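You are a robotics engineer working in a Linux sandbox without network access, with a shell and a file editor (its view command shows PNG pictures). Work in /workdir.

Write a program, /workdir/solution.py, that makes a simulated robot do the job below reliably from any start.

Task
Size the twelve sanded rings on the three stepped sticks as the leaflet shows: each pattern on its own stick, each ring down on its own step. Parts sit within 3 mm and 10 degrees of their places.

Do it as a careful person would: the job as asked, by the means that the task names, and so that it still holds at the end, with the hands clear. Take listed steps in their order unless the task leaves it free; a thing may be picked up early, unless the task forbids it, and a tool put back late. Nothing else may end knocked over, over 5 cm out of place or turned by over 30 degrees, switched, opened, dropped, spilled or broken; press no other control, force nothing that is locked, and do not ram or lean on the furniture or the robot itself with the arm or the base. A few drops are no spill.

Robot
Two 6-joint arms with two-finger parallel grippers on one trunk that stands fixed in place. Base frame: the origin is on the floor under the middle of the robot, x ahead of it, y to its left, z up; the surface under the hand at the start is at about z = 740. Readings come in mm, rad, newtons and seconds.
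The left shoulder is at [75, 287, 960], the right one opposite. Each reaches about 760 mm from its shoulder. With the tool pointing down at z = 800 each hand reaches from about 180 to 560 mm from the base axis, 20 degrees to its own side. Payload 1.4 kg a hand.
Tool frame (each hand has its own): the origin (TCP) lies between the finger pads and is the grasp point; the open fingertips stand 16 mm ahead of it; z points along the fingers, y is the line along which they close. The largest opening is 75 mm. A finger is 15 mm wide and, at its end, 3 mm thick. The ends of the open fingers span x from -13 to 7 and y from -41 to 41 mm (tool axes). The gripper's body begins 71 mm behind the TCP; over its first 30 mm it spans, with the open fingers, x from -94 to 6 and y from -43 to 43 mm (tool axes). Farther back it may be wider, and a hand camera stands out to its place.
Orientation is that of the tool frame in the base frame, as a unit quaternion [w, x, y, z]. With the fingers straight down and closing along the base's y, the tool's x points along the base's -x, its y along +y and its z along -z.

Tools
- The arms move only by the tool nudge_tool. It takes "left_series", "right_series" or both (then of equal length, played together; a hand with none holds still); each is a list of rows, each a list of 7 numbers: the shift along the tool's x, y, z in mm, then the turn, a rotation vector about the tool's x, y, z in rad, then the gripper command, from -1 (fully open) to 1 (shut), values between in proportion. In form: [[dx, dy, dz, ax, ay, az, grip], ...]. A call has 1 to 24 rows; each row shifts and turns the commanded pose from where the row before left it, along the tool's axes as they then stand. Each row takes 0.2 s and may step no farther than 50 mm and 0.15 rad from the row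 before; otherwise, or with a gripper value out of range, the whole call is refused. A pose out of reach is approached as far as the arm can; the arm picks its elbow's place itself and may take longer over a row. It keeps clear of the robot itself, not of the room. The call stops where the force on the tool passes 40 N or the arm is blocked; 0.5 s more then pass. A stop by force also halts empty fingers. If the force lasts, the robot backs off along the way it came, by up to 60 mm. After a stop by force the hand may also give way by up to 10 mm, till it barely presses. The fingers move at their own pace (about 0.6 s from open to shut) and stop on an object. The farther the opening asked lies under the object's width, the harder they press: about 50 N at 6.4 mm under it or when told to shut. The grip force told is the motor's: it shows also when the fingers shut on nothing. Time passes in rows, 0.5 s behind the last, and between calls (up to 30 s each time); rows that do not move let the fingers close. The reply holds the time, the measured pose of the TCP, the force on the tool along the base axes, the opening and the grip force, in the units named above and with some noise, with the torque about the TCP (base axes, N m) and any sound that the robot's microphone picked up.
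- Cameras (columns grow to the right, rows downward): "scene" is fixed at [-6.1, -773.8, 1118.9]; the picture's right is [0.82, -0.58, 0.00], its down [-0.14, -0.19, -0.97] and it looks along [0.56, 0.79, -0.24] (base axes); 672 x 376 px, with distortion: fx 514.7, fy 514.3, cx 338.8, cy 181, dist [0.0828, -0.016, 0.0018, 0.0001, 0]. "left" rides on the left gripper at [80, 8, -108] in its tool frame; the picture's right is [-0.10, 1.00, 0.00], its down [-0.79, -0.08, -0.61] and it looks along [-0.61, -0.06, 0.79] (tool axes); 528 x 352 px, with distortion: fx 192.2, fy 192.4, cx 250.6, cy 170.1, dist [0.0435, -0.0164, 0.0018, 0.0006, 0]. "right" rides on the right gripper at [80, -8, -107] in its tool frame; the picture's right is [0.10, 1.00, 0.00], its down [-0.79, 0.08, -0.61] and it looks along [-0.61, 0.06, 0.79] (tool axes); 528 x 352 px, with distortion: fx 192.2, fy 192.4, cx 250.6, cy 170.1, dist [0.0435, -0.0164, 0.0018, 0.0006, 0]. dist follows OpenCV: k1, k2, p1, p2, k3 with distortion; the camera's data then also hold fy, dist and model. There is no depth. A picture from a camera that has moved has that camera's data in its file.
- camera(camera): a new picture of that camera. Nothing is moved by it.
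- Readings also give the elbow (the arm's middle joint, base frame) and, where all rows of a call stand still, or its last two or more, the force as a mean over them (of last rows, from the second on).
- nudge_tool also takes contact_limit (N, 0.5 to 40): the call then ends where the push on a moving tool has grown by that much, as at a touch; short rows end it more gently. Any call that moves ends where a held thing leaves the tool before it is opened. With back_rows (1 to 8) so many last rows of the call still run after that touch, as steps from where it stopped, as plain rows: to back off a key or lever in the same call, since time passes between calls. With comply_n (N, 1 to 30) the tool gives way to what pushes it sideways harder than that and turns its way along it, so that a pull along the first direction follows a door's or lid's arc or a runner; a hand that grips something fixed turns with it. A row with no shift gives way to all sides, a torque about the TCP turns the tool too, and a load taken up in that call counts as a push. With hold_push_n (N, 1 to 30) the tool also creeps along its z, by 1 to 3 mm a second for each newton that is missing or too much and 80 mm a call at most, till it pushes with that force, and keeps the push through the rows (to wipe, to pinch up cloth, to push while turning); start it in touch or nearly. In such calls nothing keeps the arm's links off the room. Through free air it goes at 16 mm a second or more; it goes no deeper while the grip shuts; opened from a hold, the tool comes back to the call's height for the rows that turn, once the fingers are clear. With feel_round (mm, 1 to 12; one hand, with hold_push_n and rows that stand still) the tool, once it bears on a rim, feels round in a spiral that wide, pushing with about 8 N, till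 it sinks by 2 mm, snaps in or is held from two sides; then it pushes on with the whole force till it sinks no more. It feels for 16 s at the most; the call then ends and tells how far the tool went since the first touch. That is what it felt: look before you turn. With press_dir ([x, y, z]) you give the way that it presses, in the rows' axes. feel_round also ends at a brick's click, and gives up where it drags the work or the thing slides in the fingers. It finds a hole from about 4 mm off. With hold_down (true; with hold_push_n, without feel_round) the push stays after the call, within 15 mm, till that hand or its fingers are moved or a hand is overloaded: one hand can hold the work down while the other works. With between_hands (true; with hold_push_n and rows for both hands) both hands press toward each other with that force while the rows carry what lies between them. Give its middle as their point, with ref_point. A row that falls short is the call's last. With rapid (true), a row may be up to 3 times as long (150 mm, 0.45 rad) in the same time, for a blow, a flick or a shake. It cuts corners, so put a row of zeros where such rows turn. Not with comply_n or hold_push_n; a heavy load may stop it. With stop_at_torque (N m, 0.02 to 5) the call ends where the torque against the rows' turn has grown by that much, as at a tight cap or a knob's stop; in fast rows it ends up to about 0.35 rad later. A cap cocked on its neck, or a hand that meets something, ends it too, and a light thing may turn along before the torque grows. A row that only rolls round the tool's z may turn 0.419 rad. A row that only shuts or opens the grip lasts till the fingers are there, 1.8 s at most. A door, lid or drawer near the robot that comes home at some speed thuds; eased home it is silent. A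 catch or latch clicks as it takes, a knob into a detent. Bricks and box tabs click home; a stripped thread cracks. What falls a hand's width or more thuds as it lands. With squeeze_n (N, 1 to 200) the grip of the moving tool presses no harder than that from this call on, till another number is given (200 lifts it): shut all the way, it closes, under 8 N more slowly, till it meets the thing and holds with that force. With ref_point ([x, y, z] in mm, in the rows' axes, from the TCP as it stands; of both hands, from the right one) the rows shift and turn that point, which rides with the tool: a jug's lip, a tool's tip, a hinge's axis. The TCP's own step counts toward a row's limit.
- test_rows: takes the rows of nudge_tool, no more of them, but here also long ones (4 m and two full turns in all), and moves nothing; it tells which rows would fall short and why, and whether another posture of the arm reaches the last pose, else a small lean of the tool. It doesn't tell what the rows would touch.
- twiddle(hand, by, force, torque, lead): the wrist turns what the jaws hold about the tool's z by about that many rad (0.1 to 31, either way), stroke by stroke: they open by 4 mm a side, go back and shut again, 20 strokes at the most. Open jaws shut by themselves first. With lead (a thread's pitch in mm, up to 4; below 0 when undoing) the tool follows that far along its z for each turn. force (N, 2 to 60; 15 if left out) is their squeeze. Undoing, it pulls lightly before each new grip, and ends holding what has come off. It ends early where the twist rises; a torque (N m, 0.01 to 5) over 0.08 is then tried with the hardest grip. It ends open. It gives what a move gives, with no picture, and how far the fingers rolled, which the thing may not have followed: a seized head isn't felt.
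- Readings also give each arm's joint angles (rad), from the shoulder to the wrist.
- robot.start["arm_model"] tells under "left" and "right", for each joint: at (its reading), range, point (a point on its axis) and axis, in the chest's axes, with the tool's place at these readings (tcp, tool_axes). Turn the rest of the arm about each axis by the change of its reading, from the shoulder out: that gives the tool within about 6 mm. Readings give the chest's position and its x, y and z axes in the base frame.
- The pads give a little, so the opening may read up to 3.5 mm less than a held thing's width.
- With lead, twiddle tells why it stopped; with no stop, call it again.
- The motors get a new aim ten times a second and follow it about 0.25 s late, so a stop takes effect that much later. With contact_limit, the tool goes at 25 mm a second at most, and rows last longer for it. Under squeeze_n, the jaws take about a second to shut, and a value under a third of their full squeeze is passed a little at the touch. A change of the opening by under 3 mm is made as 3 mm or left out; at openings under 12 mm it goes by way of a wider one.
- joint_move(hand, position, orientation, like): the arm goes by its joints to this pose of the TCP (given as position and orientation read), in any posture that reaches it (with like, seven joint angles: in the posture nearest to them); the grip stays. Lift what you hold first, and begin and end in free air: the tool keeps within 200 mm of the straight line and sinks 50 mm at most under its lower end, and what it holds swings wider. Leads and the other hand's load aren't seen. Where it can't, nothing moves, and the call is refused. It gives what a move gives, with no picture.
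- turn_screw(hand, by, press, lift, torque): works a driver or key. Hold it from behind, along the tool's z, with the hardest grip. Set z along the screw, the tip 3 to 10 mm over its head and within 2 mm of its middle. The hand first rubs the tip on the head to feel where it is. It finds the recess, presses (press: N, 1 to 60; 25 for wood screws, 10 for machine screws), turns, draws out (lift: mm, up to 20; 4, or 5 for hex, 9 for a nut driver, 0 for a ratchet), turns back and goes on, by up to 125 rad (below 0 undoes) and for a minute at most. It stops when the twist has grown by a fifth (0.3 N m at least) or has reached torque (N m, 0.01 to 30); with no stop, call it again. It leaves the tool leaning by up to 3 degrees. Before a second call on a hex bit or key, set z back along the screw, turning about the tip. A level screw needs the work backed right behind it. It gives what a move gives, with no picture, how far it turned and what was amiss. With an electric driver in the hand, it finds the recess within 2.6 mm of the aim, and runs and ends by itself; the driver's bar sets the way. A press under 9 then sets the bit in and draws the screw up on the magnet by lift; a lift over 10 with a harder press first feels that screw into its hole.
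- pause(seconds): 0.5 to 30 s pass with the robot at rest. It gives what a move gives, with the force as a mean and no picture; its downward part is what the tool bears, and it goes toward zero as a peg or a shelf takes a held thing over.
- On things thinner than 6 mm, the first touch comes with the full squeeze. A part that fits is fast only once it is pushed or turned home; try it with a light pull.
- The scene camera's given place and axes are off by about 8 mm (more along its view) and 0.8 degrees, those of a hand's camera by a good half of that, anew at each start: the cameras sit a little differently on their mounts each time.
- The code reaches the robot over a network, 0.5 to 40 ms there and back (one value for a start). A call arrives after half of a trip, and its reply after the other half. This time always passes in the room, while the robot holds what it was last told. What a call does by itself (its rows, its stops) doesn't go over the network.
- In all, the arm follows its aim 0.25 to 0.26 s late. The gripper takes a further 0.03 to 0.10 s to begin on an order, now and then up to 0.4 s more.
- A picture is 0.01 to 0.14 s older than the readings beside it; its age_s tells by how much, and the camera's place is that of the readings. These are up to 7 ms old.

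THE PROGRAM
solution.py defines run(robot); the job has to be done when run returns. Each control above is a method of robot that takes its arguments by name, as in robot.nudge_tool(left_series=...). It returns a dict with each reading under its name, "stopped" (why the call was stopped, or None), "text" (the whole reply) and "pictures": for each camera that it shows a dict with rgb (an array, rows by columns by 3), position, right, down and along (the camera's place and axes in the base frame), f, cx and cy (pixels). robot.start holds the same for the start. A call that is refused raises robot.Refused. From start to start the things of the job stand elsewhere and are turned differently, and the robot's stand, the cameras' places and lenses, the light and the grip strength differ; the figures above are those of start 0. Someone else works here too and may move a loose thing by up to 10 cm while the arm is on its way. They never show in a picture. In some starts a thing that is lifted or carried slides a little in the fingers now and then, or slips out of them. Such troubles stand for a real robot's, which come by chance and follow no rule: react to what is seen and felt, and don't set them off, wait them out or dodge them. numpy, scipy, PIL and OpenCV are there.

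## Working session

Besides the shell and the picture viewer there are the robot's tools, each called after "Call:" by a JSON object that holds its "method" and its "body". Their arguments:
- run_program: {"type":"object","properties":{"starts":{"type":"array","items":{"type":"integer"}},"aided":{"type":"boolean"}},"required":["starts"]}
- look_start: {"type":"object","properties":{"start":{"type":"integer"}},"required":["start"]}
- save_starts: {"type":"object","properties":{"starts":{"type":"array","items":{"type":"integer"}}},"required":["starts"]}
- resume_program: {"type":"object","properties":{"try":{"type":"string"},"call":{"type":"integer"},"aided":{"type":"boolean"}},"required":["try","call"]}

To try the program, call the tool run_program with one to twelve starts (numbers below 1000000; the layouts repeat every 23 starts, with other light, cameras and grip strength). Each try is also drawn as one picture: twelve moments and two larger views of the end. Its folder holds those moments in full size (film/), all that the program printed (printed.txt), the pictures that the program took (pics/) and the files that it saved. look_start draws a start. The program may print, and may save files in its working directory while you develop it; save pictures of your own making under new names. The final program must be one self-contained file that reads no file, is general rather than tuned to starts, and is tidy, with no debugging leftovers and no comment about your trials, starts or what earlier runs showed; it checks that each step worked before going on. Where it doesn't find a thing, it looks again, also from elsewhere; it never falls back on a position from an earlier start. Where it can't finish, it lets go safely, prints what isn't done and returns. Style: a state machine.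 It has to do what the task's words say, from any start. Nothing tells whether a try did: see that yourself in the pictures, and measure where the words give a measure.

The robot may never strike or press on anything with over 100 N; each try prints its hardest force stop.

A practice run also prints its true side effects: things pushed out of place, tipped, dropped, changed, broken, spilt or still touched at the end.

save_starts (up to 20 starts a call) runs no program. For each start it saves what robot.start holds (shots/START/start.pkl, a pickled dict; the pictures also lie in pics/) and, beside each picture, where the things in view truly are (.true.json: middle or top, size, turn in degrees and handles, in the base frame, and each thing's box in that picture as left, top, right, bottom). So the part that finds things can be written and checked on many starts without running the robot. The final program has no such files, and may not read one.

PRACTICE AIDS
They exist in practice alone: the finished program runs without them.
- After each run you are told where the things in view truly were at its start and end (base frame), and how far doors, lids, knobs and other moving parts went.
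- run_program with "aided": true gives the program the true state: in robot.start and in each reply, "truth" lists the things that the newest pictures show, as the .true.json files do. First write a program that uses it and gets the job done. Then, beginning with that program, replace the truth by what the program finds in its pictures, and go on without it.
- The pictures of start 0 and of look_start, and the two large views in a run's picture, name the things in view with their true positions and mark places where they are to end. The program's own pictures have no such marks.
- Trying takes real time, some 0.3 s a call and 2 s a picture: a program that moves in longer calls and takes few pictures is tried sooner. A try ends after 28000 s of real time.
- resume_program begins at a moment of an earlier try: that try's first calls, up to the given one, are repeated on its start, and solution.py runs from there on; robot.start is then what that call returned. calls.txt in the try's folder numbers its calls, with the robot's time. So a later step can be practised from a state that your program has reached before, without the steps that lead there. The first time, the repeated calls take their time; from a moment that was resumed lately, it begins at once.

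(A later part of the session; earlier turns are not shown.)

Call:
{"method": "run_program", "body": {"starts": [1040,1041,1042,1043,1044,1045,1046,1047,1048,1049,1050,1051], "aided": false}}

```text
start 1040: the program ran to its end; ended at 782 s after 464 calls; force stops 0; side effects: none; picture: runs/032_start1040/film.png
truly, at the start (base frame, mm): largest plain band middle [453.0, 322.0, 745.0], turned -145.0 degrees; large plain band middle [354.0, -25.0, 745.0], turned -114.0 degrees; medium plain band middle [380.0, 40.0, 745.0], turned -117.0 degrees; small plain band middle [418.0, -6.0, 745.0], turned -100.0 degrees; largest beaded band middle [664.0, -254.0, 746.0], turned -124.0 degrees; large beaded band middle [463.0, -57.0, 747.0], turned -149.0 degrees; medium beaded band middle [516.0, -189.0, 747.0], turned 117.0 degrees; small beaded band middle [507.0, 0.0, 747.0], turned 151.0 degrees; largest turquoise ring middle [422.0, -276.0, 745.0], turned 164.0 degrees; large turquoise ring middle [330.0, -87.0, 745.0], turned -93.0 degrees; medium turquoise ring middle [599.0, 229.0, 745.0], turned -106.0 degrees; small turquoise ring middle [367.0, 100.0, 745.0], turned 111.0 degrees; emery drum middle [462.0, -445.0, 774.0], turned -90.0 degrees; brass thumb nut middle [557.0, -360.0, 748.0], turned 90.0 degrees
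truly, at the end (base frame, mm): largest plain band middle [625.0, 75.0, 779.0], turned -170.0 degrees; large plain band middle [625.0, 75.0, 795.0], turned -88.0 degrees; medium plain band middle [625.0, 75.0, 812.0], turned -97.0 degrees; small plain band middle [625.0, 75.0, 829.0], turned -80.0 degrees; largest beaded band middle [625.0, -10.0, 780.0], turned -102.0 degrees; large beaded band middle [625.0, -10.0, 797.0], turned -150.0 degrees; medium beaded band middle [625.0, -10.0, 814.0], turned 130.0 degrees; small beaded band middle [625.0, -10.0, 831.0], turned 145.0 degrees; largest turquoise ring middle [623.0, -95.0, 779.0], turned -92.0 degrees; large turquoise ring middle [623.0, -95.0, 796.0], turned -92.0 degrees; medium turquoise ring middle [623.0, -95.0, 813.0], turned -90.0 degrees; small turquoise ring middle [623.0, -95.0, 830.0], turned -91.0 degrees; emery drum middle [462.0, -445.0, 774.0], turned -90.0 degrees; steel flange middle [462.0, -505.0, 765.0], turned -90.0 degrees; hard felt wheel middle [462.0, -570.0, 772.0], turned -90.0 degrees; brass thumb nut middle [557.0, -360.0, 748.0], turned 90.0 degrees

start 1041: the program ran to its end; ended at 809 s after 476 calls; force stops 0; side effects: none; picture: runs/032_start1041/film.png
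truly, at the start (base frame, mm): largest plain band middle [371.0, 196.0, 745.0], turned 112.0 degrees; large plain band middle [351.0, -65.0, 745.0], turned -23.0 degrees; medium plain band middle [506.0, -333.0, 745.0], turned 37.0 degrees; small plain band middle [369.0, 77.0, 745.0], turned -129.0 degrees; largest beaded band middle [485.0, -123.0, 747.0], turned 118.0 degrees; large beaded band middle [489.0, 62.0, 747.0], turned -46.0 degrees; medium beaded band middle [371.0, -174.0, 746.0], turned -41.0 degrees; small beaded band middle [372.0, -10.0, 746.0], turned 152.0 degrees; largest turquoise ring middle [534.0, -275.0, 745.0], turned -129.0 degrees; large turquoise ring middle [388.0, 125.0, 745.0], turned 65.0 degrees; medium turquoise ring middle [420.0, -268.0, 745.0], turned 103.0 degrees; small turquoise ring middle [629.0, 193.0, 745.0], turned 161.0 degrees; emery drum middle [462.0, -445.0, 774.0], turned -90.0 degrees; steel flange middle [462.0, -505.0, 765.0], turned -90.0 degrees; hard felt wheel middle [462.0, -570.0, 772.0], turned -90.0 degrees; black capacitor middle [557.0, -480.0, 756.0], turned -84.0 degrees
truly, at the end (base frame, mm): largest plain band middle [625.0, 75.0, 779.0], turned 109.0 degrees; large plain band middle [625.0, 75.0, 795.0], turned 2.0 degrees; medium plain band middle [625.0, 75.0, 812.0], turned 78.0 degrees; small plain band middle [625.0, 75.0, 829.0], turned -115.0 degrees; largest beaded band middle [625.0, -10.0, 780.0], turned 122.0 degrees; large beaded band middle [625.0, -10.0, 797.0], turned -60.0 degrees; medium beaded band middle [625.0, -10.0, 814.0], turned -38.0 degrees; small beaded band middle [625.0, -10.0, 831.0], turned 136.0 degrees; largest turquoise ring middle [623.0, -95.0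, 779.0], turned -91.0 degrees; large turquoise ring middle [623.0, -95.0, 796.0], turned -90.0 degrees; medium turquoise ring middle [623.0, -95.0, 813.0], turned -95.0 degrees; small turquoise ring middle [623.0, -95.0, 830.0], turned -92.0 degrees; emery drum middle [462.0, -445.0, 774.0], turned -90.0 degrees; steel flange middle [462.0, -505.0, 765.0], turned -90.0 degrees; hard felt wheel middle [462.0, -570.0, 772.0], turned -90.0 degrees; brass thumb nut middle [557.0, -360.0, 748.0], turned 90.0 degrees

start 1042: the program ran to its end; ended at 840 s after 502 calls; force stops 0; side effects: none; picture: runs/032_start1042/film.png
truly, at the start (base frame, mm): largest plain band middle [431.0, 331.0, 745.0], turned -132.0 degrees; large plain band middle [341.0, 59.0, 745.0], turned 157.0 degrees; medium plain band middle [513.0, -123.0, 745.0], turned 72.0 degrees; small plain band middle [343.0, 211.0, 745.0], turned 63.0 degrees; largest beaded band middle [326.0, -24.0, 746.0], turned 87.0 degrees; large beaded band middle [489.0, -266.0, 746.0], turned 117.0 degrees; medium beaded band middle [341.0, 141.0, 746.0], turned -37.0 degrees; small beaded band middle [542.0, 370.0, 746.0], turned 37.0 degrees; largest turquoise ring middle [465.0, 27.0, 746.0], turned -73.0 degrees; large turquoise ring middle [601.0, 266.0, 745.0], turned -49.0 degrees; medium turquoise ring middle [589.0, -199.0, 745.0], turned 142.0 degrees; small turquoise ring middle [463.0, 252.0, 746.0], turned -173.0 degrees; emery drum middle [462.0, -395.0, 774.0], turned -90.0 degrees; steel flange middle [462.0, -455.0, 765.0], turned -90.0 degrees; brass thumb nut middle [557.0, -310.0, 748.0], turned 90.0 degrees; brass thumb nut middle [557.0, -368.0, 748.0],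 turned 90.0 degrees
truly, at the end (base frame, mm): largest plain band middle [625.0, 125.0, 779.0], turned -163.0 degrees; large plain band middle [625.0, 125.0, 795.0], turned -177.0 degrees; medium plain band middle [625.0, 125.0, 812.0], turned 97.0 degrees; small plain band middle [625.0, 125.0, 829.0], turned 79.0 degrees; largest beaded band middle [625.0, 40.0, 780.0], turned 109.0 degrees; large beaded band middle [625.0, 40.0, 797.0], turned 143.0 degrees; medium beaded band middle [625.0, 40.0, 814.0], turned -27.0 degrees; small beaded band middle [625.0, 40.0, 831.0], turned 2.0 degrees; largest turquoise ring middle [623.0, -45.0, 779.0], turned -91.0 degrees; large turquoise ring middle [623.0, -45.0, 796.0], turned -92.0 degrees; medium turquoise ring middle [623.0, -45.0, 813.0], turned -92.0 degrees; small turquoise ring middle [623.0, -45.0, 830.0], turned -90.0 degrees; emery drum middle [462.0, -395.0, 774.0], turned -90.0 degrees; steel flange middle [462.0, -455.0, 765.0], turned -90.0 degrees; hard felt wheel middle [462.0, -520.0, 772.0], turned -90.0 degrees; brass thumb nut middle [557.0, -368.0, 748.0], turned 90.0 degrees

start 1043: the program ran to its end; ended at 896 s after 542 calls; force stops 0; side effects: none; picture: runs/032_start1043/film.png
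truly, at the start (base frame, mm): largest plain band middle [456.0, -131.0, 745.0], turned -33.0 degrees; large plain band middle [336.0, -164.0, 745.0], turned -99.0 degrees; medium plain band middle [351.0, -38.0, 745.0], turned 82.0 degrees; small plain band middle [370.0, 92.0, 745.0], turned 59.0 degrees; largest beaded band middle [519.0, -47.0, 747.0], turned -3.0 degrees; large beaded band middle [501.0, -300.0, 746.0], turned -165.0 degrees; medium beaded band middle [438.0, -25.0, 747.0], turned 109.0 degrees; small beaded band middle [355.0, 13.0, 746.0], turned 74.0 degrees; largest turquoise ring middle [656.0, -180.0, 745.0], turned 79.0 degrees; large turquoise ring middle [584.0, 141.0, 745.0], turned 134.0 degrees; medium turquoise ring middle [473.0, 68.0, 746.0], turned -61.0 degrees; small turquoise ring middle [574.0, 241.0, 745.0], turned 121.0 degrees; emery drum middle [462.0, -445.0, 774.0], turned -90.0 degrees; steel flange middle [462.0, -505.0, 765.0], turned -90.0 degrees; hard felt wheel middle [462.0, -570.0, 772.0], turned -90.0 degrees; black capacitor middle [557.0, -480.0, 756.0], turned -84.0 degrees
truly, at the end (base frame, mm): largest plain band middle [625.0, 75.0, 779.0], turned 6.0 degrees; large plain band middle [625.0, 75.0, 795.0], turned -67.0 degrees; medium plain band middle [625.0, 75.0, 812.0], turned 110.0 degrees; small plain band middle [625.0, 75.0, 829.0], turned 70.0 degrees; largest beaded band middle [625.0, -10.0, 780.0], turned -4.0 degrees; large beaded band middle [625.0, -10.0, 797.0], turned -137.0 degrees; medium beaded band middle [625.0, -10.0, 814.0], turned 100.0 degrees; small beaded band middle [625.0, -10.0, 831.0], turned 53.0 degrees; largest turquoise ring middle [623.0, -95.0, 779.0],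 turned -91.0 degrees; large turquoise ring middle [623.0, -95.0, 796.0], turned -92.0 degrees; medium turquoise ring middle [623.0, -95.0, 813.0], turned -89.0 degrees; small turquoise ring middle [623.0, -95.0, 830.0], turned -89.0 degrees; emery drum middle [462.0, -445.0, 774.0], turned -90.0 degrees; steel flange middle [462.0, -505.0, 765.0], turned -90.0 degrees; hard felt wheel middle [462.0, -570.0, 772.0], turned -90.0 degrees; brass thumb nut middle [557.0, -360.0, 748.0], turned 90.0 degrees

start 1044: the program ran to its end; ended at 813 s after 506 calls; force stops 0; side effects: none; picture: runs/032_start1044/film.png
truly, at the start (base frame, mm): largest plain band middle [469.0, -85.0, 745.0], turned 132.0 degrees; large plain band middle [443.0, -170.0, 745.0], turned -160.0 degrees; medium plain band middle [331.0, 114.0, 745.0], turned 67.0 degrees; small plain band middle [541.0, -18.0, 745.0], turned 95.0 degrees; largest beaded band middle [395.0, 33.0, 746.0], turned -146.0 degrees; large beaded band middle [509.0, -285.0, 746.0], turned -129.0 degrees; medium beaded band middle [507.0, 87.0, 747.0], turned -135.0 degrees; small beaded band middle [466.0, 35.0, 747.0], turned -66.0 degrees; largest turquoise ring middle [650.0, -209.0, 745.0], turned 9.0 degrees; large turquoise ring middle [531.0, 142.0, 746.0], turned -170.0 degrees; medium turquoise ring middle [481.0, 141.0, 746.0], turned -53.0 degrees; small turquoise ring middle [524.0, 27.0, 746.0], turned -164.0 degrees; emery drum middle [462.0, -395.0, 774.0], turned -90.0 degrees; steel flange middle [462.0, -455.0, 765.0], turned -90.0 degrees; hard felt wheel middle [462.0, -520.0, 772.0], turned -90.0 degrees; black capacitor middle [557.0, -430.0, 756.0], turned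 -84.0 degrees
truly, at the end (base frame, mm): largest plain band middle [625.0, 125.0, 779.0], turned 159.0 degrees; large plain band middle [625.0, 125.0, 795.0], turned -129.0 degrees; medium plain band middle [625.0, 125.0, 812.0], turned 86.0 degrees; small plain band middle [625.0, 125.0, 829.0], turned 110.0 degrees; largest beaded band middle [625.0, 40.0, 780.0], turned -140.0 degrees; large beaded band middle [625.0, 40.0, 797.0], turned -103.0 degrees; medium beaded band middle [625.0, 40.0, 814.0], turned -135.0 degrees; small beaded band middle [625.0, 40.0, 831.0], turned -56.0 degrees; largest turquoise ring middle [623.0, -45.0, 779.0], turned -92.0 degrees; large turquoise ring middle [623.0, -45.0, 796.0], turned -92.0 degrees; medium turquoise ring middle [623.0, -45.0, 813.0], turned -89.0 degrees; small turquoise ring middle [623.0, -45.0, 830.0], turned -89.0 degrees; emery drum middle [462.0, -395.0, 774.0], turned -90.0 degrees; steel flange middle [462.0, -455.0, 765.0], turned -90.0 degrees; hard felt wheel middle [462.0, -520.0, 772.0], turned -90.0 degrees; brass thumb nut middle [557.0, -368.0, 748.0], turned 90.0 degrees

start 1045: the program ran to its end; ended at 839 s after 499 calls; force stops 0; side effects: none; picture: runs/032_start1045/film.png
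truly, at the start (base frame, mm): largest plain band middle [372.0, 41.0, 745.0], turned 154.0 degrees; large plain band middle [556.0, -279.0, 745.0], turned 57.0 degrees; medium plain band middle [481.0, -202.0, 745.0], turned 178.0 degrees; small plain band middle [458.0, 74.0, 745.0], turned 67.0 degrees; largest beaded band middle [456.0, -147.0, 747.0], turned 116.0 degrees; large beaded band middle [306.0, -87.0, 746.0], turned 128.0 degrees; medium beaded band middle [469.0, -10.0, 747.0], turned 162.0 degrees; small beaded band middle [623.0, 313.0, 746.0], turned 37.0 degrees; largest turquoise ring middle [484.0, -284.0, 745.0], turned 167.0 degrees; large turquoise ring middle [659.0, 250.0, 745.0], turned 150.0 degrees; medium turquoise ring middle [455.0, 128.0, 746.0], turned -78.0 degrees; small turquoise ring middle [504.0, 31.0, 746.0], turned 178.0 degrees
truly, at the end (base frame, mm): largest plain band middle [625.0, 75.0, 779.0], turned -178.0 degrees; large plain band middle [625.0, 75.0, 795.0], turned 87.0 degrees; medium plain band middle [625.0, 75.0, 812.0], turned -167.0 degrees; small plain band middle [625.0, 75.0, 829.0], turned 75.0 degrees; largest beaded band middle [625.0, -10.0, 780.0], turned 122.0 degrees; large beaded band middle [625.0, -10.0, 797.0], turned 156.0 degrees; medium beaded band middle [625.0, -10.0, 814.0], turned 154.0 degrees; small beaded band middle [625.0, -10.0, 831.0], turned 7.0 degrees; largest turquoise ring middle [623.0, -95.0, 779.0], turned -91.0 degrees; large turquoise ring middle [623.0, -95.0, 796.0], turned -93.0 degrees; medium turquoise ring middle [623.0, -94.0, 813.0], turned -93.0 degrees; small turquoise ring middle [623.0, -95.0, 830.0], turned -91.0 degrees; emery drum middle [462.0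, -445.0, 774.0], turned -90.0 degrees; steel flange middle [462.0, -505.0, 765.0], turned -90.0 degrees; hard felt wheel middle [462.0, -570.0, 772.0], turned -90.0 degrees; brass thumb nut middle [557.0, -360.0, 748.0], turned 90.0 degrees

start 1046: the program ran to its end; ended at 773 s after 470 calls; force stops 0; side effects: none; picture: runs/032_start1046/film.png
truly, at the start (base frame, mm): largest plain band middle [635.0, 245.0, 745.0], turned 58.0 degrees; large plain band middle [559.0, -184.0, 745.0], turned 18.0 degrees; medium plain band middle [472.0, 7.0, 745.0], turned 35.0 degrees; small plain band middle [466.0, 172.0, 745.0], turned 19.0 degrees; largest beaded band middle [417.0, -268.0, 746.0], turned -4.0 degrees; large beaded band middle [518.0, 19.0, 747.0], turned -107.0 degrees; medium beaded band middle [372.0, 222.0, 746.0], turned -121.0 degrees; small beaded band middle [636.0, -240.0, 746.0], turned 39.0 degrees; largest turquoise ring middle [362.0, -123.0, 745.0], turned -10.0 degrees; large turquoise ring middle [369.0, 135.0, 745.0], turned -97.0 degrees; medium turquoise ring middle [385.0, -25.0, 745.0], turned -14.0 degrees; small turquoise ring middle [517.0, 114.0, 746.0], turned 135.0 degrees; emery drum middle [462.0, -445.0, 774.0], turned -90.0 degrees; brass thumb nut middle [557.0, -360.0, 748.0], turned 90.0 degrees; brass thumb nut middle [557.0, -418.0, 748.0], turned 90.0 degrees; steel flange middle [462.0, -505.0, 765.0], turned -90.0 degrees
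truly, at the end (base frame, mm): largest plain band middle [625.0, 75.0, 779.0], turned 42.0 degrees; large plain band middle [625.0, 75.0, 795.0], turned 39.0 degrees; medium plain band middle [625.0, 75.0, 812.0], turned 47.0 degrees; small plain band middle [625.0, 75.0, 829.0], turned 15.0 degrees; largest beaded band middle [625.0, -10.0, 780.0], turned 15.0 degrees; large beaded band middle [625.0, -10.0, 797.0], turned -112.0 degrees; medium beaded band middle [625.0, -10.0, 814.0], turned -140.0 degrees; small beaded band middle [625.0, -10.0, 831.0], turned 63.0 degrees; largest turquoise ring middle [623.0, -95.0, 779.0], turned -93.0 degrees; large turquoise ring middle [623.0, -95.0, 796.0], turned -90.0 degrees; medium turquoise ring middle [623.0, -95.0, 813.0], turned -93.0 degrees; small turquoise ring middle [623.0, -95.0, 830.0], turned -93.0 degrees; emery drum middle [462.0, -445.0, 774.0], turned -90.0 degrees; steel flange middle [462.0, -505.0, 765.0], turned -90.0 degrees; hard felt wheel middle [462.0, -570.0, 772.0], turned -90.0 degrees; brass thumb nut middle [557.0, -360.0, 748.0], turned 90.0 degrees

start 1047: the program ran to its end; ended at 751 s after 448 calls; force stops 0; side effects: none; picture: runs/032_start1047/film.png
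truly, at the start (base frame, mm): largest plain band middle [473.0, -182.0, 745.0], turned -13.0 degrees; large plain band middle [369.0, 9.0, 745.0], turned -122.0 degrees; medium plain band middle [386.0, -155.0, 745.0], turned -170.0 degrees; small plain band middle [442.0, 4.0, 745.0], turned -3.0 degrees; largest beaded band middle [519.0, 51.0, 747.0], turned 15.0 degrees; large beaded band middle [463.0, -338.0, 746.0], turned -113.0 degrees; medium beaded band middle [480.0, 147.0, 747.0], turned 26.0 degrees; small beaded band middle [489.0, -234.0, 747.0], turned 133.0 degrees; largest turquoise ring middle [457.0, -90.0, 746.0], turned -134.0 degrees; large turquoise ring middle [493.0, 1.0, 746.0], turned -108.0 degrees; medium turquoise ring middle [356.0, -73.0, 745.0], turned 6.0 degrees; small turquoise ring middle [555.0, 117.0, 746.0], turned -57.0 degrees
truly, at the end (base frame, mm): largest plain band middle [625.0, 25.0, 779.0], turned 22.0 degrees; large plain band middle [625.0, 25.0, 795.0], turned -104.0 degrees; medium plain band middle [625.0, 25.0, 812.0], turned -143.0 degrees; small plain band middle [625.0, 25.0, 829.0], turned 8.0 degrees; largest beaded band middle [625.0, -60.0, 780.0], turned 1.0 degrees; large beaded band middle [625.0, -60.0, 797.0], turned -87.0 degrees; medium beaded band middle [625.0, -60.0, 814.0], turned 1.0 degrees; small beaded band middle [625.0, -60.0, 831.0], turned 146.0 degrees; largest turquoise ring middle [623.0, -145.0, 779.0], turned -93.0 degrees; large turquoise ring middle [623.0, -145.0, 796.0], turned -90.0 degrees; medium turquoise ring middle [623.0, -145.0, 813.0], turned -85.0 degrees; small turquoise ring middle [623.0, -145.0, 830.0], turned -91.0 degrees; emery drum middle [462.0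, -495.0, 774.0], turned -90.0 degrees; steel flange middle [462.0, -555.0, 765.0], turned -90.0 degrees; brass thumb nut middle [557.0, -410.0, 748.0], turned 90.0 degrees; brass thumb nut middle [557.0, -468.0, 748.0], turned 90.0 degrees

start 1048: the program ran to its end; ended at 786 s after 464 calls; force stops 0; side effects: none; picture: runs/032_start1048/film.png
truly, at the start (base frame, mm): largest plain band middle [463.0, 169.0, 745.0], turned -83.0 degrees; large plain band middle [501.0, 55.0, 745.0], turned -82.0 degrees; medium plain band middle [467.0, -64.0, 745.0], turned -50.0 degrees; small plain band middle [305.0, 93.0, 745.0], turned -20.0 degrees; largest beaded band middle [340.0, -79.0, 746.0], turned -66.0 degrees; large beaded band middle [500.0, -1.0, 747.0], turned 175.0 degrees; medium beaded band middle [382.0, -149.0, 746.0], turned 45.0 degrees; small beaded band middle [595.0, 161.0, 746.0], turned -77.0 degrees; largest turquoise ring middle [652.0, -259.0, 745.0], turned -138.0 degrees; large turquoise ring middle [350.0, 99.0, 745.0], turned 23.0 degrees; medium turquoise ring middle [338.0, -162.0, 745.0], turned 172.0 degrees; small turquoise ring middle [334.0, 42.0, 745.0], turned 7.0 degrees; emery drum middle [462.0, -445.0, 774.0], turned -90.0 degrees; steel flange middle [462.0, -505.0, 765.0], turned -90.0 degrees; hard felt wheel middle [462.0, -570.0, 772.0], turned -90.0 degrees; black capacitor middle [557.0, -480.0, 756.0], turned -84.0 degrees
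truly, at the end (base frame, mm): largest plain band middle [625.0, 75.0, 779.0], turned -86.0 degrees; large plain band middle [625.0, 75.0, 795.0], turned -76.0 degrees; medium plain band middle [625.0, 75.0, 812.0], turned -23.0 degrees; small plain band middle [625.0, 75.0, 829.0], turned 14.0 degrees; largest beaded band middle [625.0, -10.0, 780.0], turned -81.0 degrees; large beaded band middle [625.0, -10.0, 797.0], turned 163.0 degrees; medium beaded band middle [625.0, -10.0, 814.0], turned 47.0 degrees; small beaded band middle [625.0, -10.0, 831.0], turned -92.0 degrees; largest turquoise ring middle [623.0, -95.0, 779.0], turned -93.0 degrees; large turquoise ring middle [623.0, -95.0, 796.0], turned -91.0 degrees; medium turquoise ring middle [623.0, -95.0, 813.0], turned -89.0 degrees; small turquoise ring middle [623.0, -95.0, 830.0], turned -93.0 degrees; emery drum middle [462.0, -445.0, 774.0], turned -90.0 degrees; steel flange middle [462.0, -505.0, 765.0], turned -90.0 degrees; hard felt wheel middle [462.0, -570.0, 772.0], turned -90.0 degrees; brass thumb nut middle [557.0, -360.0, 748.0], turned 90.0 degrees

start 1049: the program ran to its end; ended at 873 s after 526 calls; force stops 0; side effects: none; picture: runs/032_start1049/film.png
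truly, at the start (base frame, mm): largest plain band middle [356.0, 79.0, 745.0], turned 78.0 degrees; large plain band middle [465.0, -81.0, 745.0], turned 69.0 degrees; medium plain band middle [539.0, 55.0, 745.0], turned -164.0 degrees; small plain band middle [314.0, 136.0, 745.0], turned -112.0 degrees; largest beaded band middle [640.0, -200.0, 746.0], turned -117.0 degrees; large beaded band middle [551.0, 3.0, 747.0], turned -51.0 degrees; medium beaded band middle [449.0, 268.0, 746.0], turned -25.0 degrees; small beaded band middle [378.0, -138.0, 746.0], turned 165.0 degrees; largest turquoise ring middle [489.0, -151.0, 746.0], turned 133.0 degrees; large turquoise ring middle [480.0, 58.0, 746.0], turned 62.0 degrees; medium turquoise ring middle [497.0, 185.0, 746.0], turned -166.0 degrees; small turquoise ring middle [528.0, 139.0, 746.0], turned -42.0 degrees; emery drum middle [462.0, -445.0, 774.0], turned -90.0 degrees; steel flange middle [462.0, -505.0, 765.0], turned -90.0 degrees; hard felt wheel middle [462.0, -570.0, 772.0], turned -90.0 degrees; brass thumb nut middle [557.0, -418.0, 748.0], turned 90.0 degrees
truly, at the end (base frame, mm): largest plain band middle [625.0, 75.0, 779.0], turned 87.0 degrees; large plain band middle [625.0, 75.0, 795.0], turned 91.0 degrees; medium plain band middle [625.0, 75.0, 812.0], turned -159.0 degrees; small plain band middle [625.0, 75.0, 829.0], turned -87.0 degrees; largest beaded band middle [625.0, -10.0, 780.0], turned -99.0 degrees; large beaded band middle [625.0, -10.0, 797.0], turned -41.0 degrees; medium beaded band middle [625.0, -10.0, 814.0], turned -46.0 degrees; small beaded band middle [625.0, -10.0, 831.0], turned 165.0 degrees; largest turquoise ring middle [623.0, -95.0, 779.0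], turned -90.0 degrees; large turquoise ring middle [623.0, -95.0, 796.0], turned -93.0 degrees; medium turquoise ring middle [623.0, -95.0, 813.0], turned -88.0 degrees; small turquoise ring middle [623.0, -95.0, 830.0], turned -92.0 degrees; emery drum middle [462.0, -445.0, 774.0], turned -90.0 degrees; steel flange middle [462.0, -505.0, 765.0], turned -90.0 degrees; hard felt wheel middle [462.0, -570.0, 772.0], turned -90.0 degrees; brass thumb nut middle [557.0, -360.0, 748.0], turned 90.0 degrees

start 1050: the program ran to its end; ended at 783 s after 468 calls; force stops 0; side effects: none; picture: runs/032_start1050/film.png
truly, at the start (base frame, mm): largest plain band middle [321.0, -96.0, 745.0], turned 5.0 degrees; large plain band middle [487.0, -321.0, 745.0], turned 108.0 degrees; medium plain band middle [364.0, 21.0, 745.0], turned -40.0 degrees; small plain band middle [503.0, -238.0, 745.0], turned 115.0 degrees; largest beaded band middle [631.0, 119.0, 746.0], turned 71.0 degrees; large beaded band middle [345.0, -212.0, 746.0], turned 66.0 degrees; medium beaded band middle [489.0, 78.0, 747.0], turned -80.0 degrees; small beaded band middle [307.0, 123.0, 746.0], turned -11.0 degrees; largest turquoise ring middle [510.0, -92.0, 746.0], turned -131.0 degrees; large turquoise ring middle [590.0, -296.0, 745.0], turned 103.0 degrees; medium turquoise ring middle [483.0, 27.0, 746.0], turned -73.0 degrees; small turquoise ring middle [472.0, -191.0, 746.0], turned -155.0 degrees; emery drum middle [462.0, -495.0, 774.0], turned -90.0 degrees; steel flange middle [462.0, -555.0, 765.0], turned -90.0 degrees; hard felt wheel middle [462.0, -620.0, 772.0], turned -90.0 degrees; black capacitor middle [557.0, -530.0, 756.0], turned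 -84.0 degrees
truly, at the end (base frame, mm): largest plain band middle [625.0, 25.0, 779.0], turned 37.0 degrees; large plain band middle [625.0, 25.0, 795.0], turned 142.0 degrees; medium plain band middle [625.0, 25.0, 812.0], turned -25.0 degrees; small plain band middle [625.0, 25.0, 829.0], turned 139.0 degrees; largest beaded band middle [625.0, -60.0, 780.0], turned 58.0 degrees; large beaded band middle [625.0, -60.0, 797.0], turned 55.0 degrees; medium beaded band middle [625.0, -60.0, 814.0], turned -96.0 degrees; small beaded band middle [625.0, -60.0, 831.0], turned -47.0 degrees; largest turquoise ring middle [623.0, -145.0, 779.0], turned -91.0 degrees; large turquoise ring middle [623.0, -145.0, 796.0], turned -91.0 degrees; medium turquoise ring middle [623.0, -144.0, 813.0], turned -92.0 degrees; small turquoise ring middle [623.0, -145.0, 830.0], turned -92.0 degrees; emery drum middle [462.0, -495.0, 774.0], turned -90.0 degrees; steel flange middle [462.0, -555.0, 765.0], turned -90.0 degrees; brass thumb nut middle [557.0, -410.0, 748.0], turned 90.0 degrees; brass thumb nut middle [557.0, -468.0, 748.0], turned 90.0 degrees

start 1051: the program ran to its end; ended at 838 s after 493 calls; force stops 0; side effects: none; picture: runs/032_start1051/film.png
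truly, at the start (base frame, mm): largest plain band middle [420.0, 40.0, 745.0], turned -176.0 degrees; large plain band middle [540.0, -328.0, 745.0], turned -132.0 degrees; medium plain band middle [581.0, -243.0, 745.0], turned -90.0 degrees; small plain band middle [318.0, -112.0, 745.0], turned 61.0 degrees; largest beaded band middle [455.0, -132.0, 747.0], turned -97.0 degrees; large beaded band middle [603.0, -359.0, 746.0], turned -55.0 degrees; medium beaded band middle [370.0, -263.0, 746.0], turned -21.0 degrees; small beaded band middle [465.0, 95.0, 747.0], turned 159.0 degrees; largest turquoise ring middle [387.0, -146.0, 745.0], turned 123.0 degrees; large turquoise ring middle [289.0, 33.0, 745.0], turned -3.0 degrees; medium turquoise ring middle [463.0, -76.0, 746.0], turned -1.0 degrees; small turquoise ring middle [472.0, 199.0, 745.0], turned 6.0 degrees; emery drum middle [462.0, -495.0, 774.0], turned -90.0 degrees; brass thumb nut middle [557.0, -410.0, 748.0], turned 90.0 degrees; brass thumb nut middle [557.0, -468.0, 748.0], turned 90.0 degrees; steel flange middle [462.0, -555.0, 765.0], turned -90.0 degrees
truly, at the end (base frame, mm): largest plain band middle [625.0, 25.0, 779.0], turned -162.0 degrees; large plain band middle [625.0, 25.0, 795.0], turned -105.0 degrees; medium plain band middle [625.0, 25.0, 812.0], turned -59.0 degrees; small plain band middle [625.0, 25.0, 829.0], turned 91.0 degrees; largest beaded band middle [625.0, -60.0, 780.0], turned -96.0 degrees; large beaded band middle [625.0, -60.0, 797.0], turned -25.0 degrees; medium beaded band middle [625.0, -60.0, 814.0], turned -6.0 degrees; small beaded band middle [625.0, -60.0, 831.0], turned 136.0 degrees; largest turquoise ring middle [623.0, -145.0,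 779.0], turned -90.0 degrees; large turquoise ring middle [623.0, -145.0, 796.0], turned -95.0 degrees; medium turquoise ring middle [623.0, -145.0, 813.0], turned -93.0 degrees; small turquoise ring middle [623.0, -145.0, 830.0], turned -94.0 degrees; emery drum middle [462.0, -495.0, 774.0], turned -90.0 degrees; steel flange middle [462.0, -555.0, 765.0], turned -90.0 degrees; brass thumb nut middle [557.0, -410.0, 748.0], turned 90.0 degrees; brass thumb nut middle [557.0, -468.0, 748.0], turned 90.0 degrees
```

```bash
cd /workdir && md5sum solution.py dev/final_candidate_2.py && wc -l solution.py && grep -c joint_move runs/032_*/calls.txt; for d in runs/032_*; do echo "== $d"; cat $d/printed.txt | tail -5; done; ls runs/032_start1051
```

```text
ad9deb6cfa25d15ff13a41c8c9e76dca  solution.py
ad9deb6cfa25d15ff13a41c8c9e76dca  dev/final_candidate_2.py
1326 solution.py
runs/032_start1040/calls.txt:0
runs/032_start1041/calls.txt:0
runs/032_start1042/calls.txt:1
runs/032_start1043/calls.txt:0
runs/032_start1044/calls.txt:0
runs/032_start1045/calls.txt:0
runs/032_start1046/calls.txt:0
runs/032_start1047/calls.txt:0
runs/032_start1048/calls.txt:0
runs/032_start1049/calls.txt:0
runs/032_start1050/calls.txt:0
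runs/032_start1051/calls.txt:0
== runs/032_start1040
== runs/032_start1041
== runs/032_start1042
== runs/032_start1043
== runs/032_start1044
== runs/032_start1045
== runs/032_start1046
== runs/032_start1047
== runs/032_start1048
== runs/032_start1049
== runs/032_start1050
== runs/032_start1051
calls.txt
film
film.png
pics
printed.txt
solution.py
```

```bash
cd /workdir && python3 -m py_compile solution.py && echo ok; grep -nE "open\(|truth|imwrite|\.save\(|pickle|start [0-9]|trial|debug" solution.py; sed -n 1,60p solution.py
```

```text
ok
"""Sorts twelve rings by pattern and size onto three stepped sticks, largest first.

The hand cameras find the rings, and the outlines of the stand and the leaflet in each picture
correct the arms' readings. The fingers gauge each ring when they take it and again on its step.
The state machine is the class Job.
"""
from collections import namedtuple
from contextlib import suppress
from functools import cache
from itertools import product

import cv2
import numpy as np
from scipy.linalg import block_diag
from scipy.optimize import linear_sum_assignment
from scipy.spatial.transform import Rotation

# Lengths are in mm and angles in rad. Heights count from the bench top; the stand's frame has
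# its origin under the middle stick, x away from the robot and y to the left.
BENCH = 740.0
UP = np.array([0.0, 0.0, 1.0])
STAND = (-53, 37, -135, 135)
STAND_TOP = 26.0
PATTERNS = ("stone", "beaded", "plain")
STICK_Y = (-85.0, 0.0, 85.0)
HEIGHTS = (10.9, 12.4, 9.5)
SIZES = ("largest", "large", "medium", "small")
SEATS = (34.0, 51.0, 68.0, 85.0)
DIAMETERS = (25.0, 23.0, 21.0, 19.0)
STEP = 17.0
TIP = 132.0
WALL = 1.2
LEAFLET_LEAN = 0.523

# Outline of a finger as its camera sees it: tool x, distance outside the pad, tool z.
FINGER = np.array([[-50.4, 2.4, -34.9], [-16.7, 0.1, 2.1], [-4.8, 0.3, 16.4], [5.4, 0.25, 16.0],
                   [6.2, 2.6, 16.0], [6.4, 7.4, -11.7], [6.6, 23.1, -49.4]])


# ------------------------------------------------------------------------------------ geometry

def unit(v):
    return np.asarray(v, float) / np.linalg.norm(v)


def wrap(angle):
    return (angle + np.pi) % (2 * np.pi) - np.pi


def turn(vector):
    return cv2.Rodrigues(np.asarray(vector, float))[0]


def turn_of(R):
    return Rotation.from_matrix(R).as_rotvec()


def radial(angle):
    return np.stack([np.cos(angle), np.sin(angle), 0 * angle], -1)
```

```bash
cd /workdir && grep -n -B14 -A14 joint_move runs/032_start1042/calls.txt | cut -c1-220; echo; grep -n -B25 -A15 "joint_move" solution.py; for d in runs/032_*; do echo "$d $(wc -l < $d/calls.txt) $(tail -1 $d/calls.txt | cut -c1-80)"; done
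```

```text
163-163 273.6 s nudge_tool
164-164 274.7 s nudge_tool
165-165 276.8 s nudge_tool
166-166 278.2 s nudge_tool
167-167 281.5 s nudge_tool
168-168 283.8 s nudge_tool
169-169 283.9 s camera
170-170 285.0 s nudge_tool
171-171 286.8 s nudge_tool
172-172 287.9 s nudge_tool
173-173 290.0 s nudge_tool
174-174 291.1 s nudge_tool
175-175 292.3 s nudge_tool
176-176 293.4 s nudge_tool
177:177 294.1 s joint_move
178-178 296.3 s nudge_tool
179-179 300.1 s nudge_tool
180-180 301.4 s nudge_tool
181-181 302.5 s nudge_tool
182-182 303.9 s nudge_tool
183-183 305.0 s nudge_tool
184-184 306.1 s nudge_tool
185-185 307.2 s nudge_tool
186-186 308.4 s nudge_tool
187-187 309.5 s nudge_tool
188-188 311.0 s nudge_tool
189-189 313.1 s nudge_tool
190-190 313.2 s camera
191-191 318.8 s nudge_tool

736-        (p, R), (goal, axes, _), rows = self.command, self.chain.forward(aim), []
737-        parts = int(max(np.linalg.norm(goal - p) / 49, np.linalg.norm(turn_of(R.T @ axes)) / 0.148)) + 1
738-        for left in range(parts, 0, -1):
739-            shift, swing = ((goal - p) @ R / left).round(1), (turn_of(R.T @ axes) / left).round(4)
740-            p, R = p + R @ shift, R @ turn(swing)
741-            rows.append(shift.tolist() + swing.tolist())
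742-        self.aim, self.command = aim, (p, R)
743-        return rows
744-
745-    def run(self, aims, opening, rest):
746-        """Commands the joints through these aims, then holds still for rest rows."""
747-        if opening is not None:
748-            self.grip = float(np.clip(1 - opening / 37.5, -1, 1))
749-        rows = [row for aim in aims for row in self.rows_to(aim)] + [[0.0] * 6] * rest
750-        for first in range(0, len(rows), 24):
751-            series = [row + [self.grip] for row in rows[first:first + 24]]
752-            reply = self.robot.nudge_tool(**{self.side + "_series": series}, squeeze_n=self.SQUEEZE)
753-            self.read(reply)
754-            if reply["stopped"] or "out of reach" in reply["text"]:
755-                raise Blocked("the arm was stopped" if reply["stopped"] else "the arm fell short")
756-
757-    def anchor(self):
758-        """Commands the pose that the arm has, as a stop leaves the commanded pose in doubt."""
759-        self.aim, self.command = self.q, self.chain.forward(self.q)[:2]
760-        with suppress(self.robot.Refused):
761:            self.read(self.robot.joint_move(hand=self.side, **self.reading))
762-
763-    def picture(self):
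764-        return Shot(self.robot.camera(camera=self.side)["pictures"][self.side])
765-
766-    def look(self):
767-        """A new picture with its true pose, and with the gripper masked out."""
768-        shot = self.picture()
769-        shot.p, shot.R = self.mount
770-        outward, mirror = np.array([0, self.opening / 2, 0]), np.array([1, self.sign, 1])
771-        finger = np.vstack([FINGER, [[6.5, 25, -50], [6.5, 25.5, -66], [6.5, 0, -84], [-75, 2, -70]]]) + outward
772-        shot.hide(finger)
773-        shot.hide(finger * [1, -1, 1])
774-        shot.hide((np.array([[6.5, y, z] for y in (-35.5, 24) for z in (-64, -74)]) + outward) * mirror)
775-        shot.hide(np.array([[6.5, y, z] for y in (-35, 41) for z in (-73, -110)]) * mirror)
776-        shot.located = self.locator.locate(self, shot)
runs/032_start1040 464 464 782.3 s nudge_tool
runs/032_start1041 476 476 808.9 s nudge_tool
runs/032_start1042 502 502 840.1 s nudge_tool
runs/032_start1043 542 542 896.3 s nudge_tool
runs/032_start1044 506 506 812.7 s nudge_tool
runs/032_start1045 499 499 838.9 s nudge_tool
runs/032_start1046 470 470 772.6 s nudge_tool
runs/032_start1047 448 448 750.6 s nudge_tool
runs/032_start1048 464 464 786.2 s nudge_tool
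runs/032_start1049 526 526 872.8 s nudge_tool
runs/032_start1050 468 468 782.5 s nudge_tool
runs/032_start1051 493 493 838.4 s nudge_tool
```

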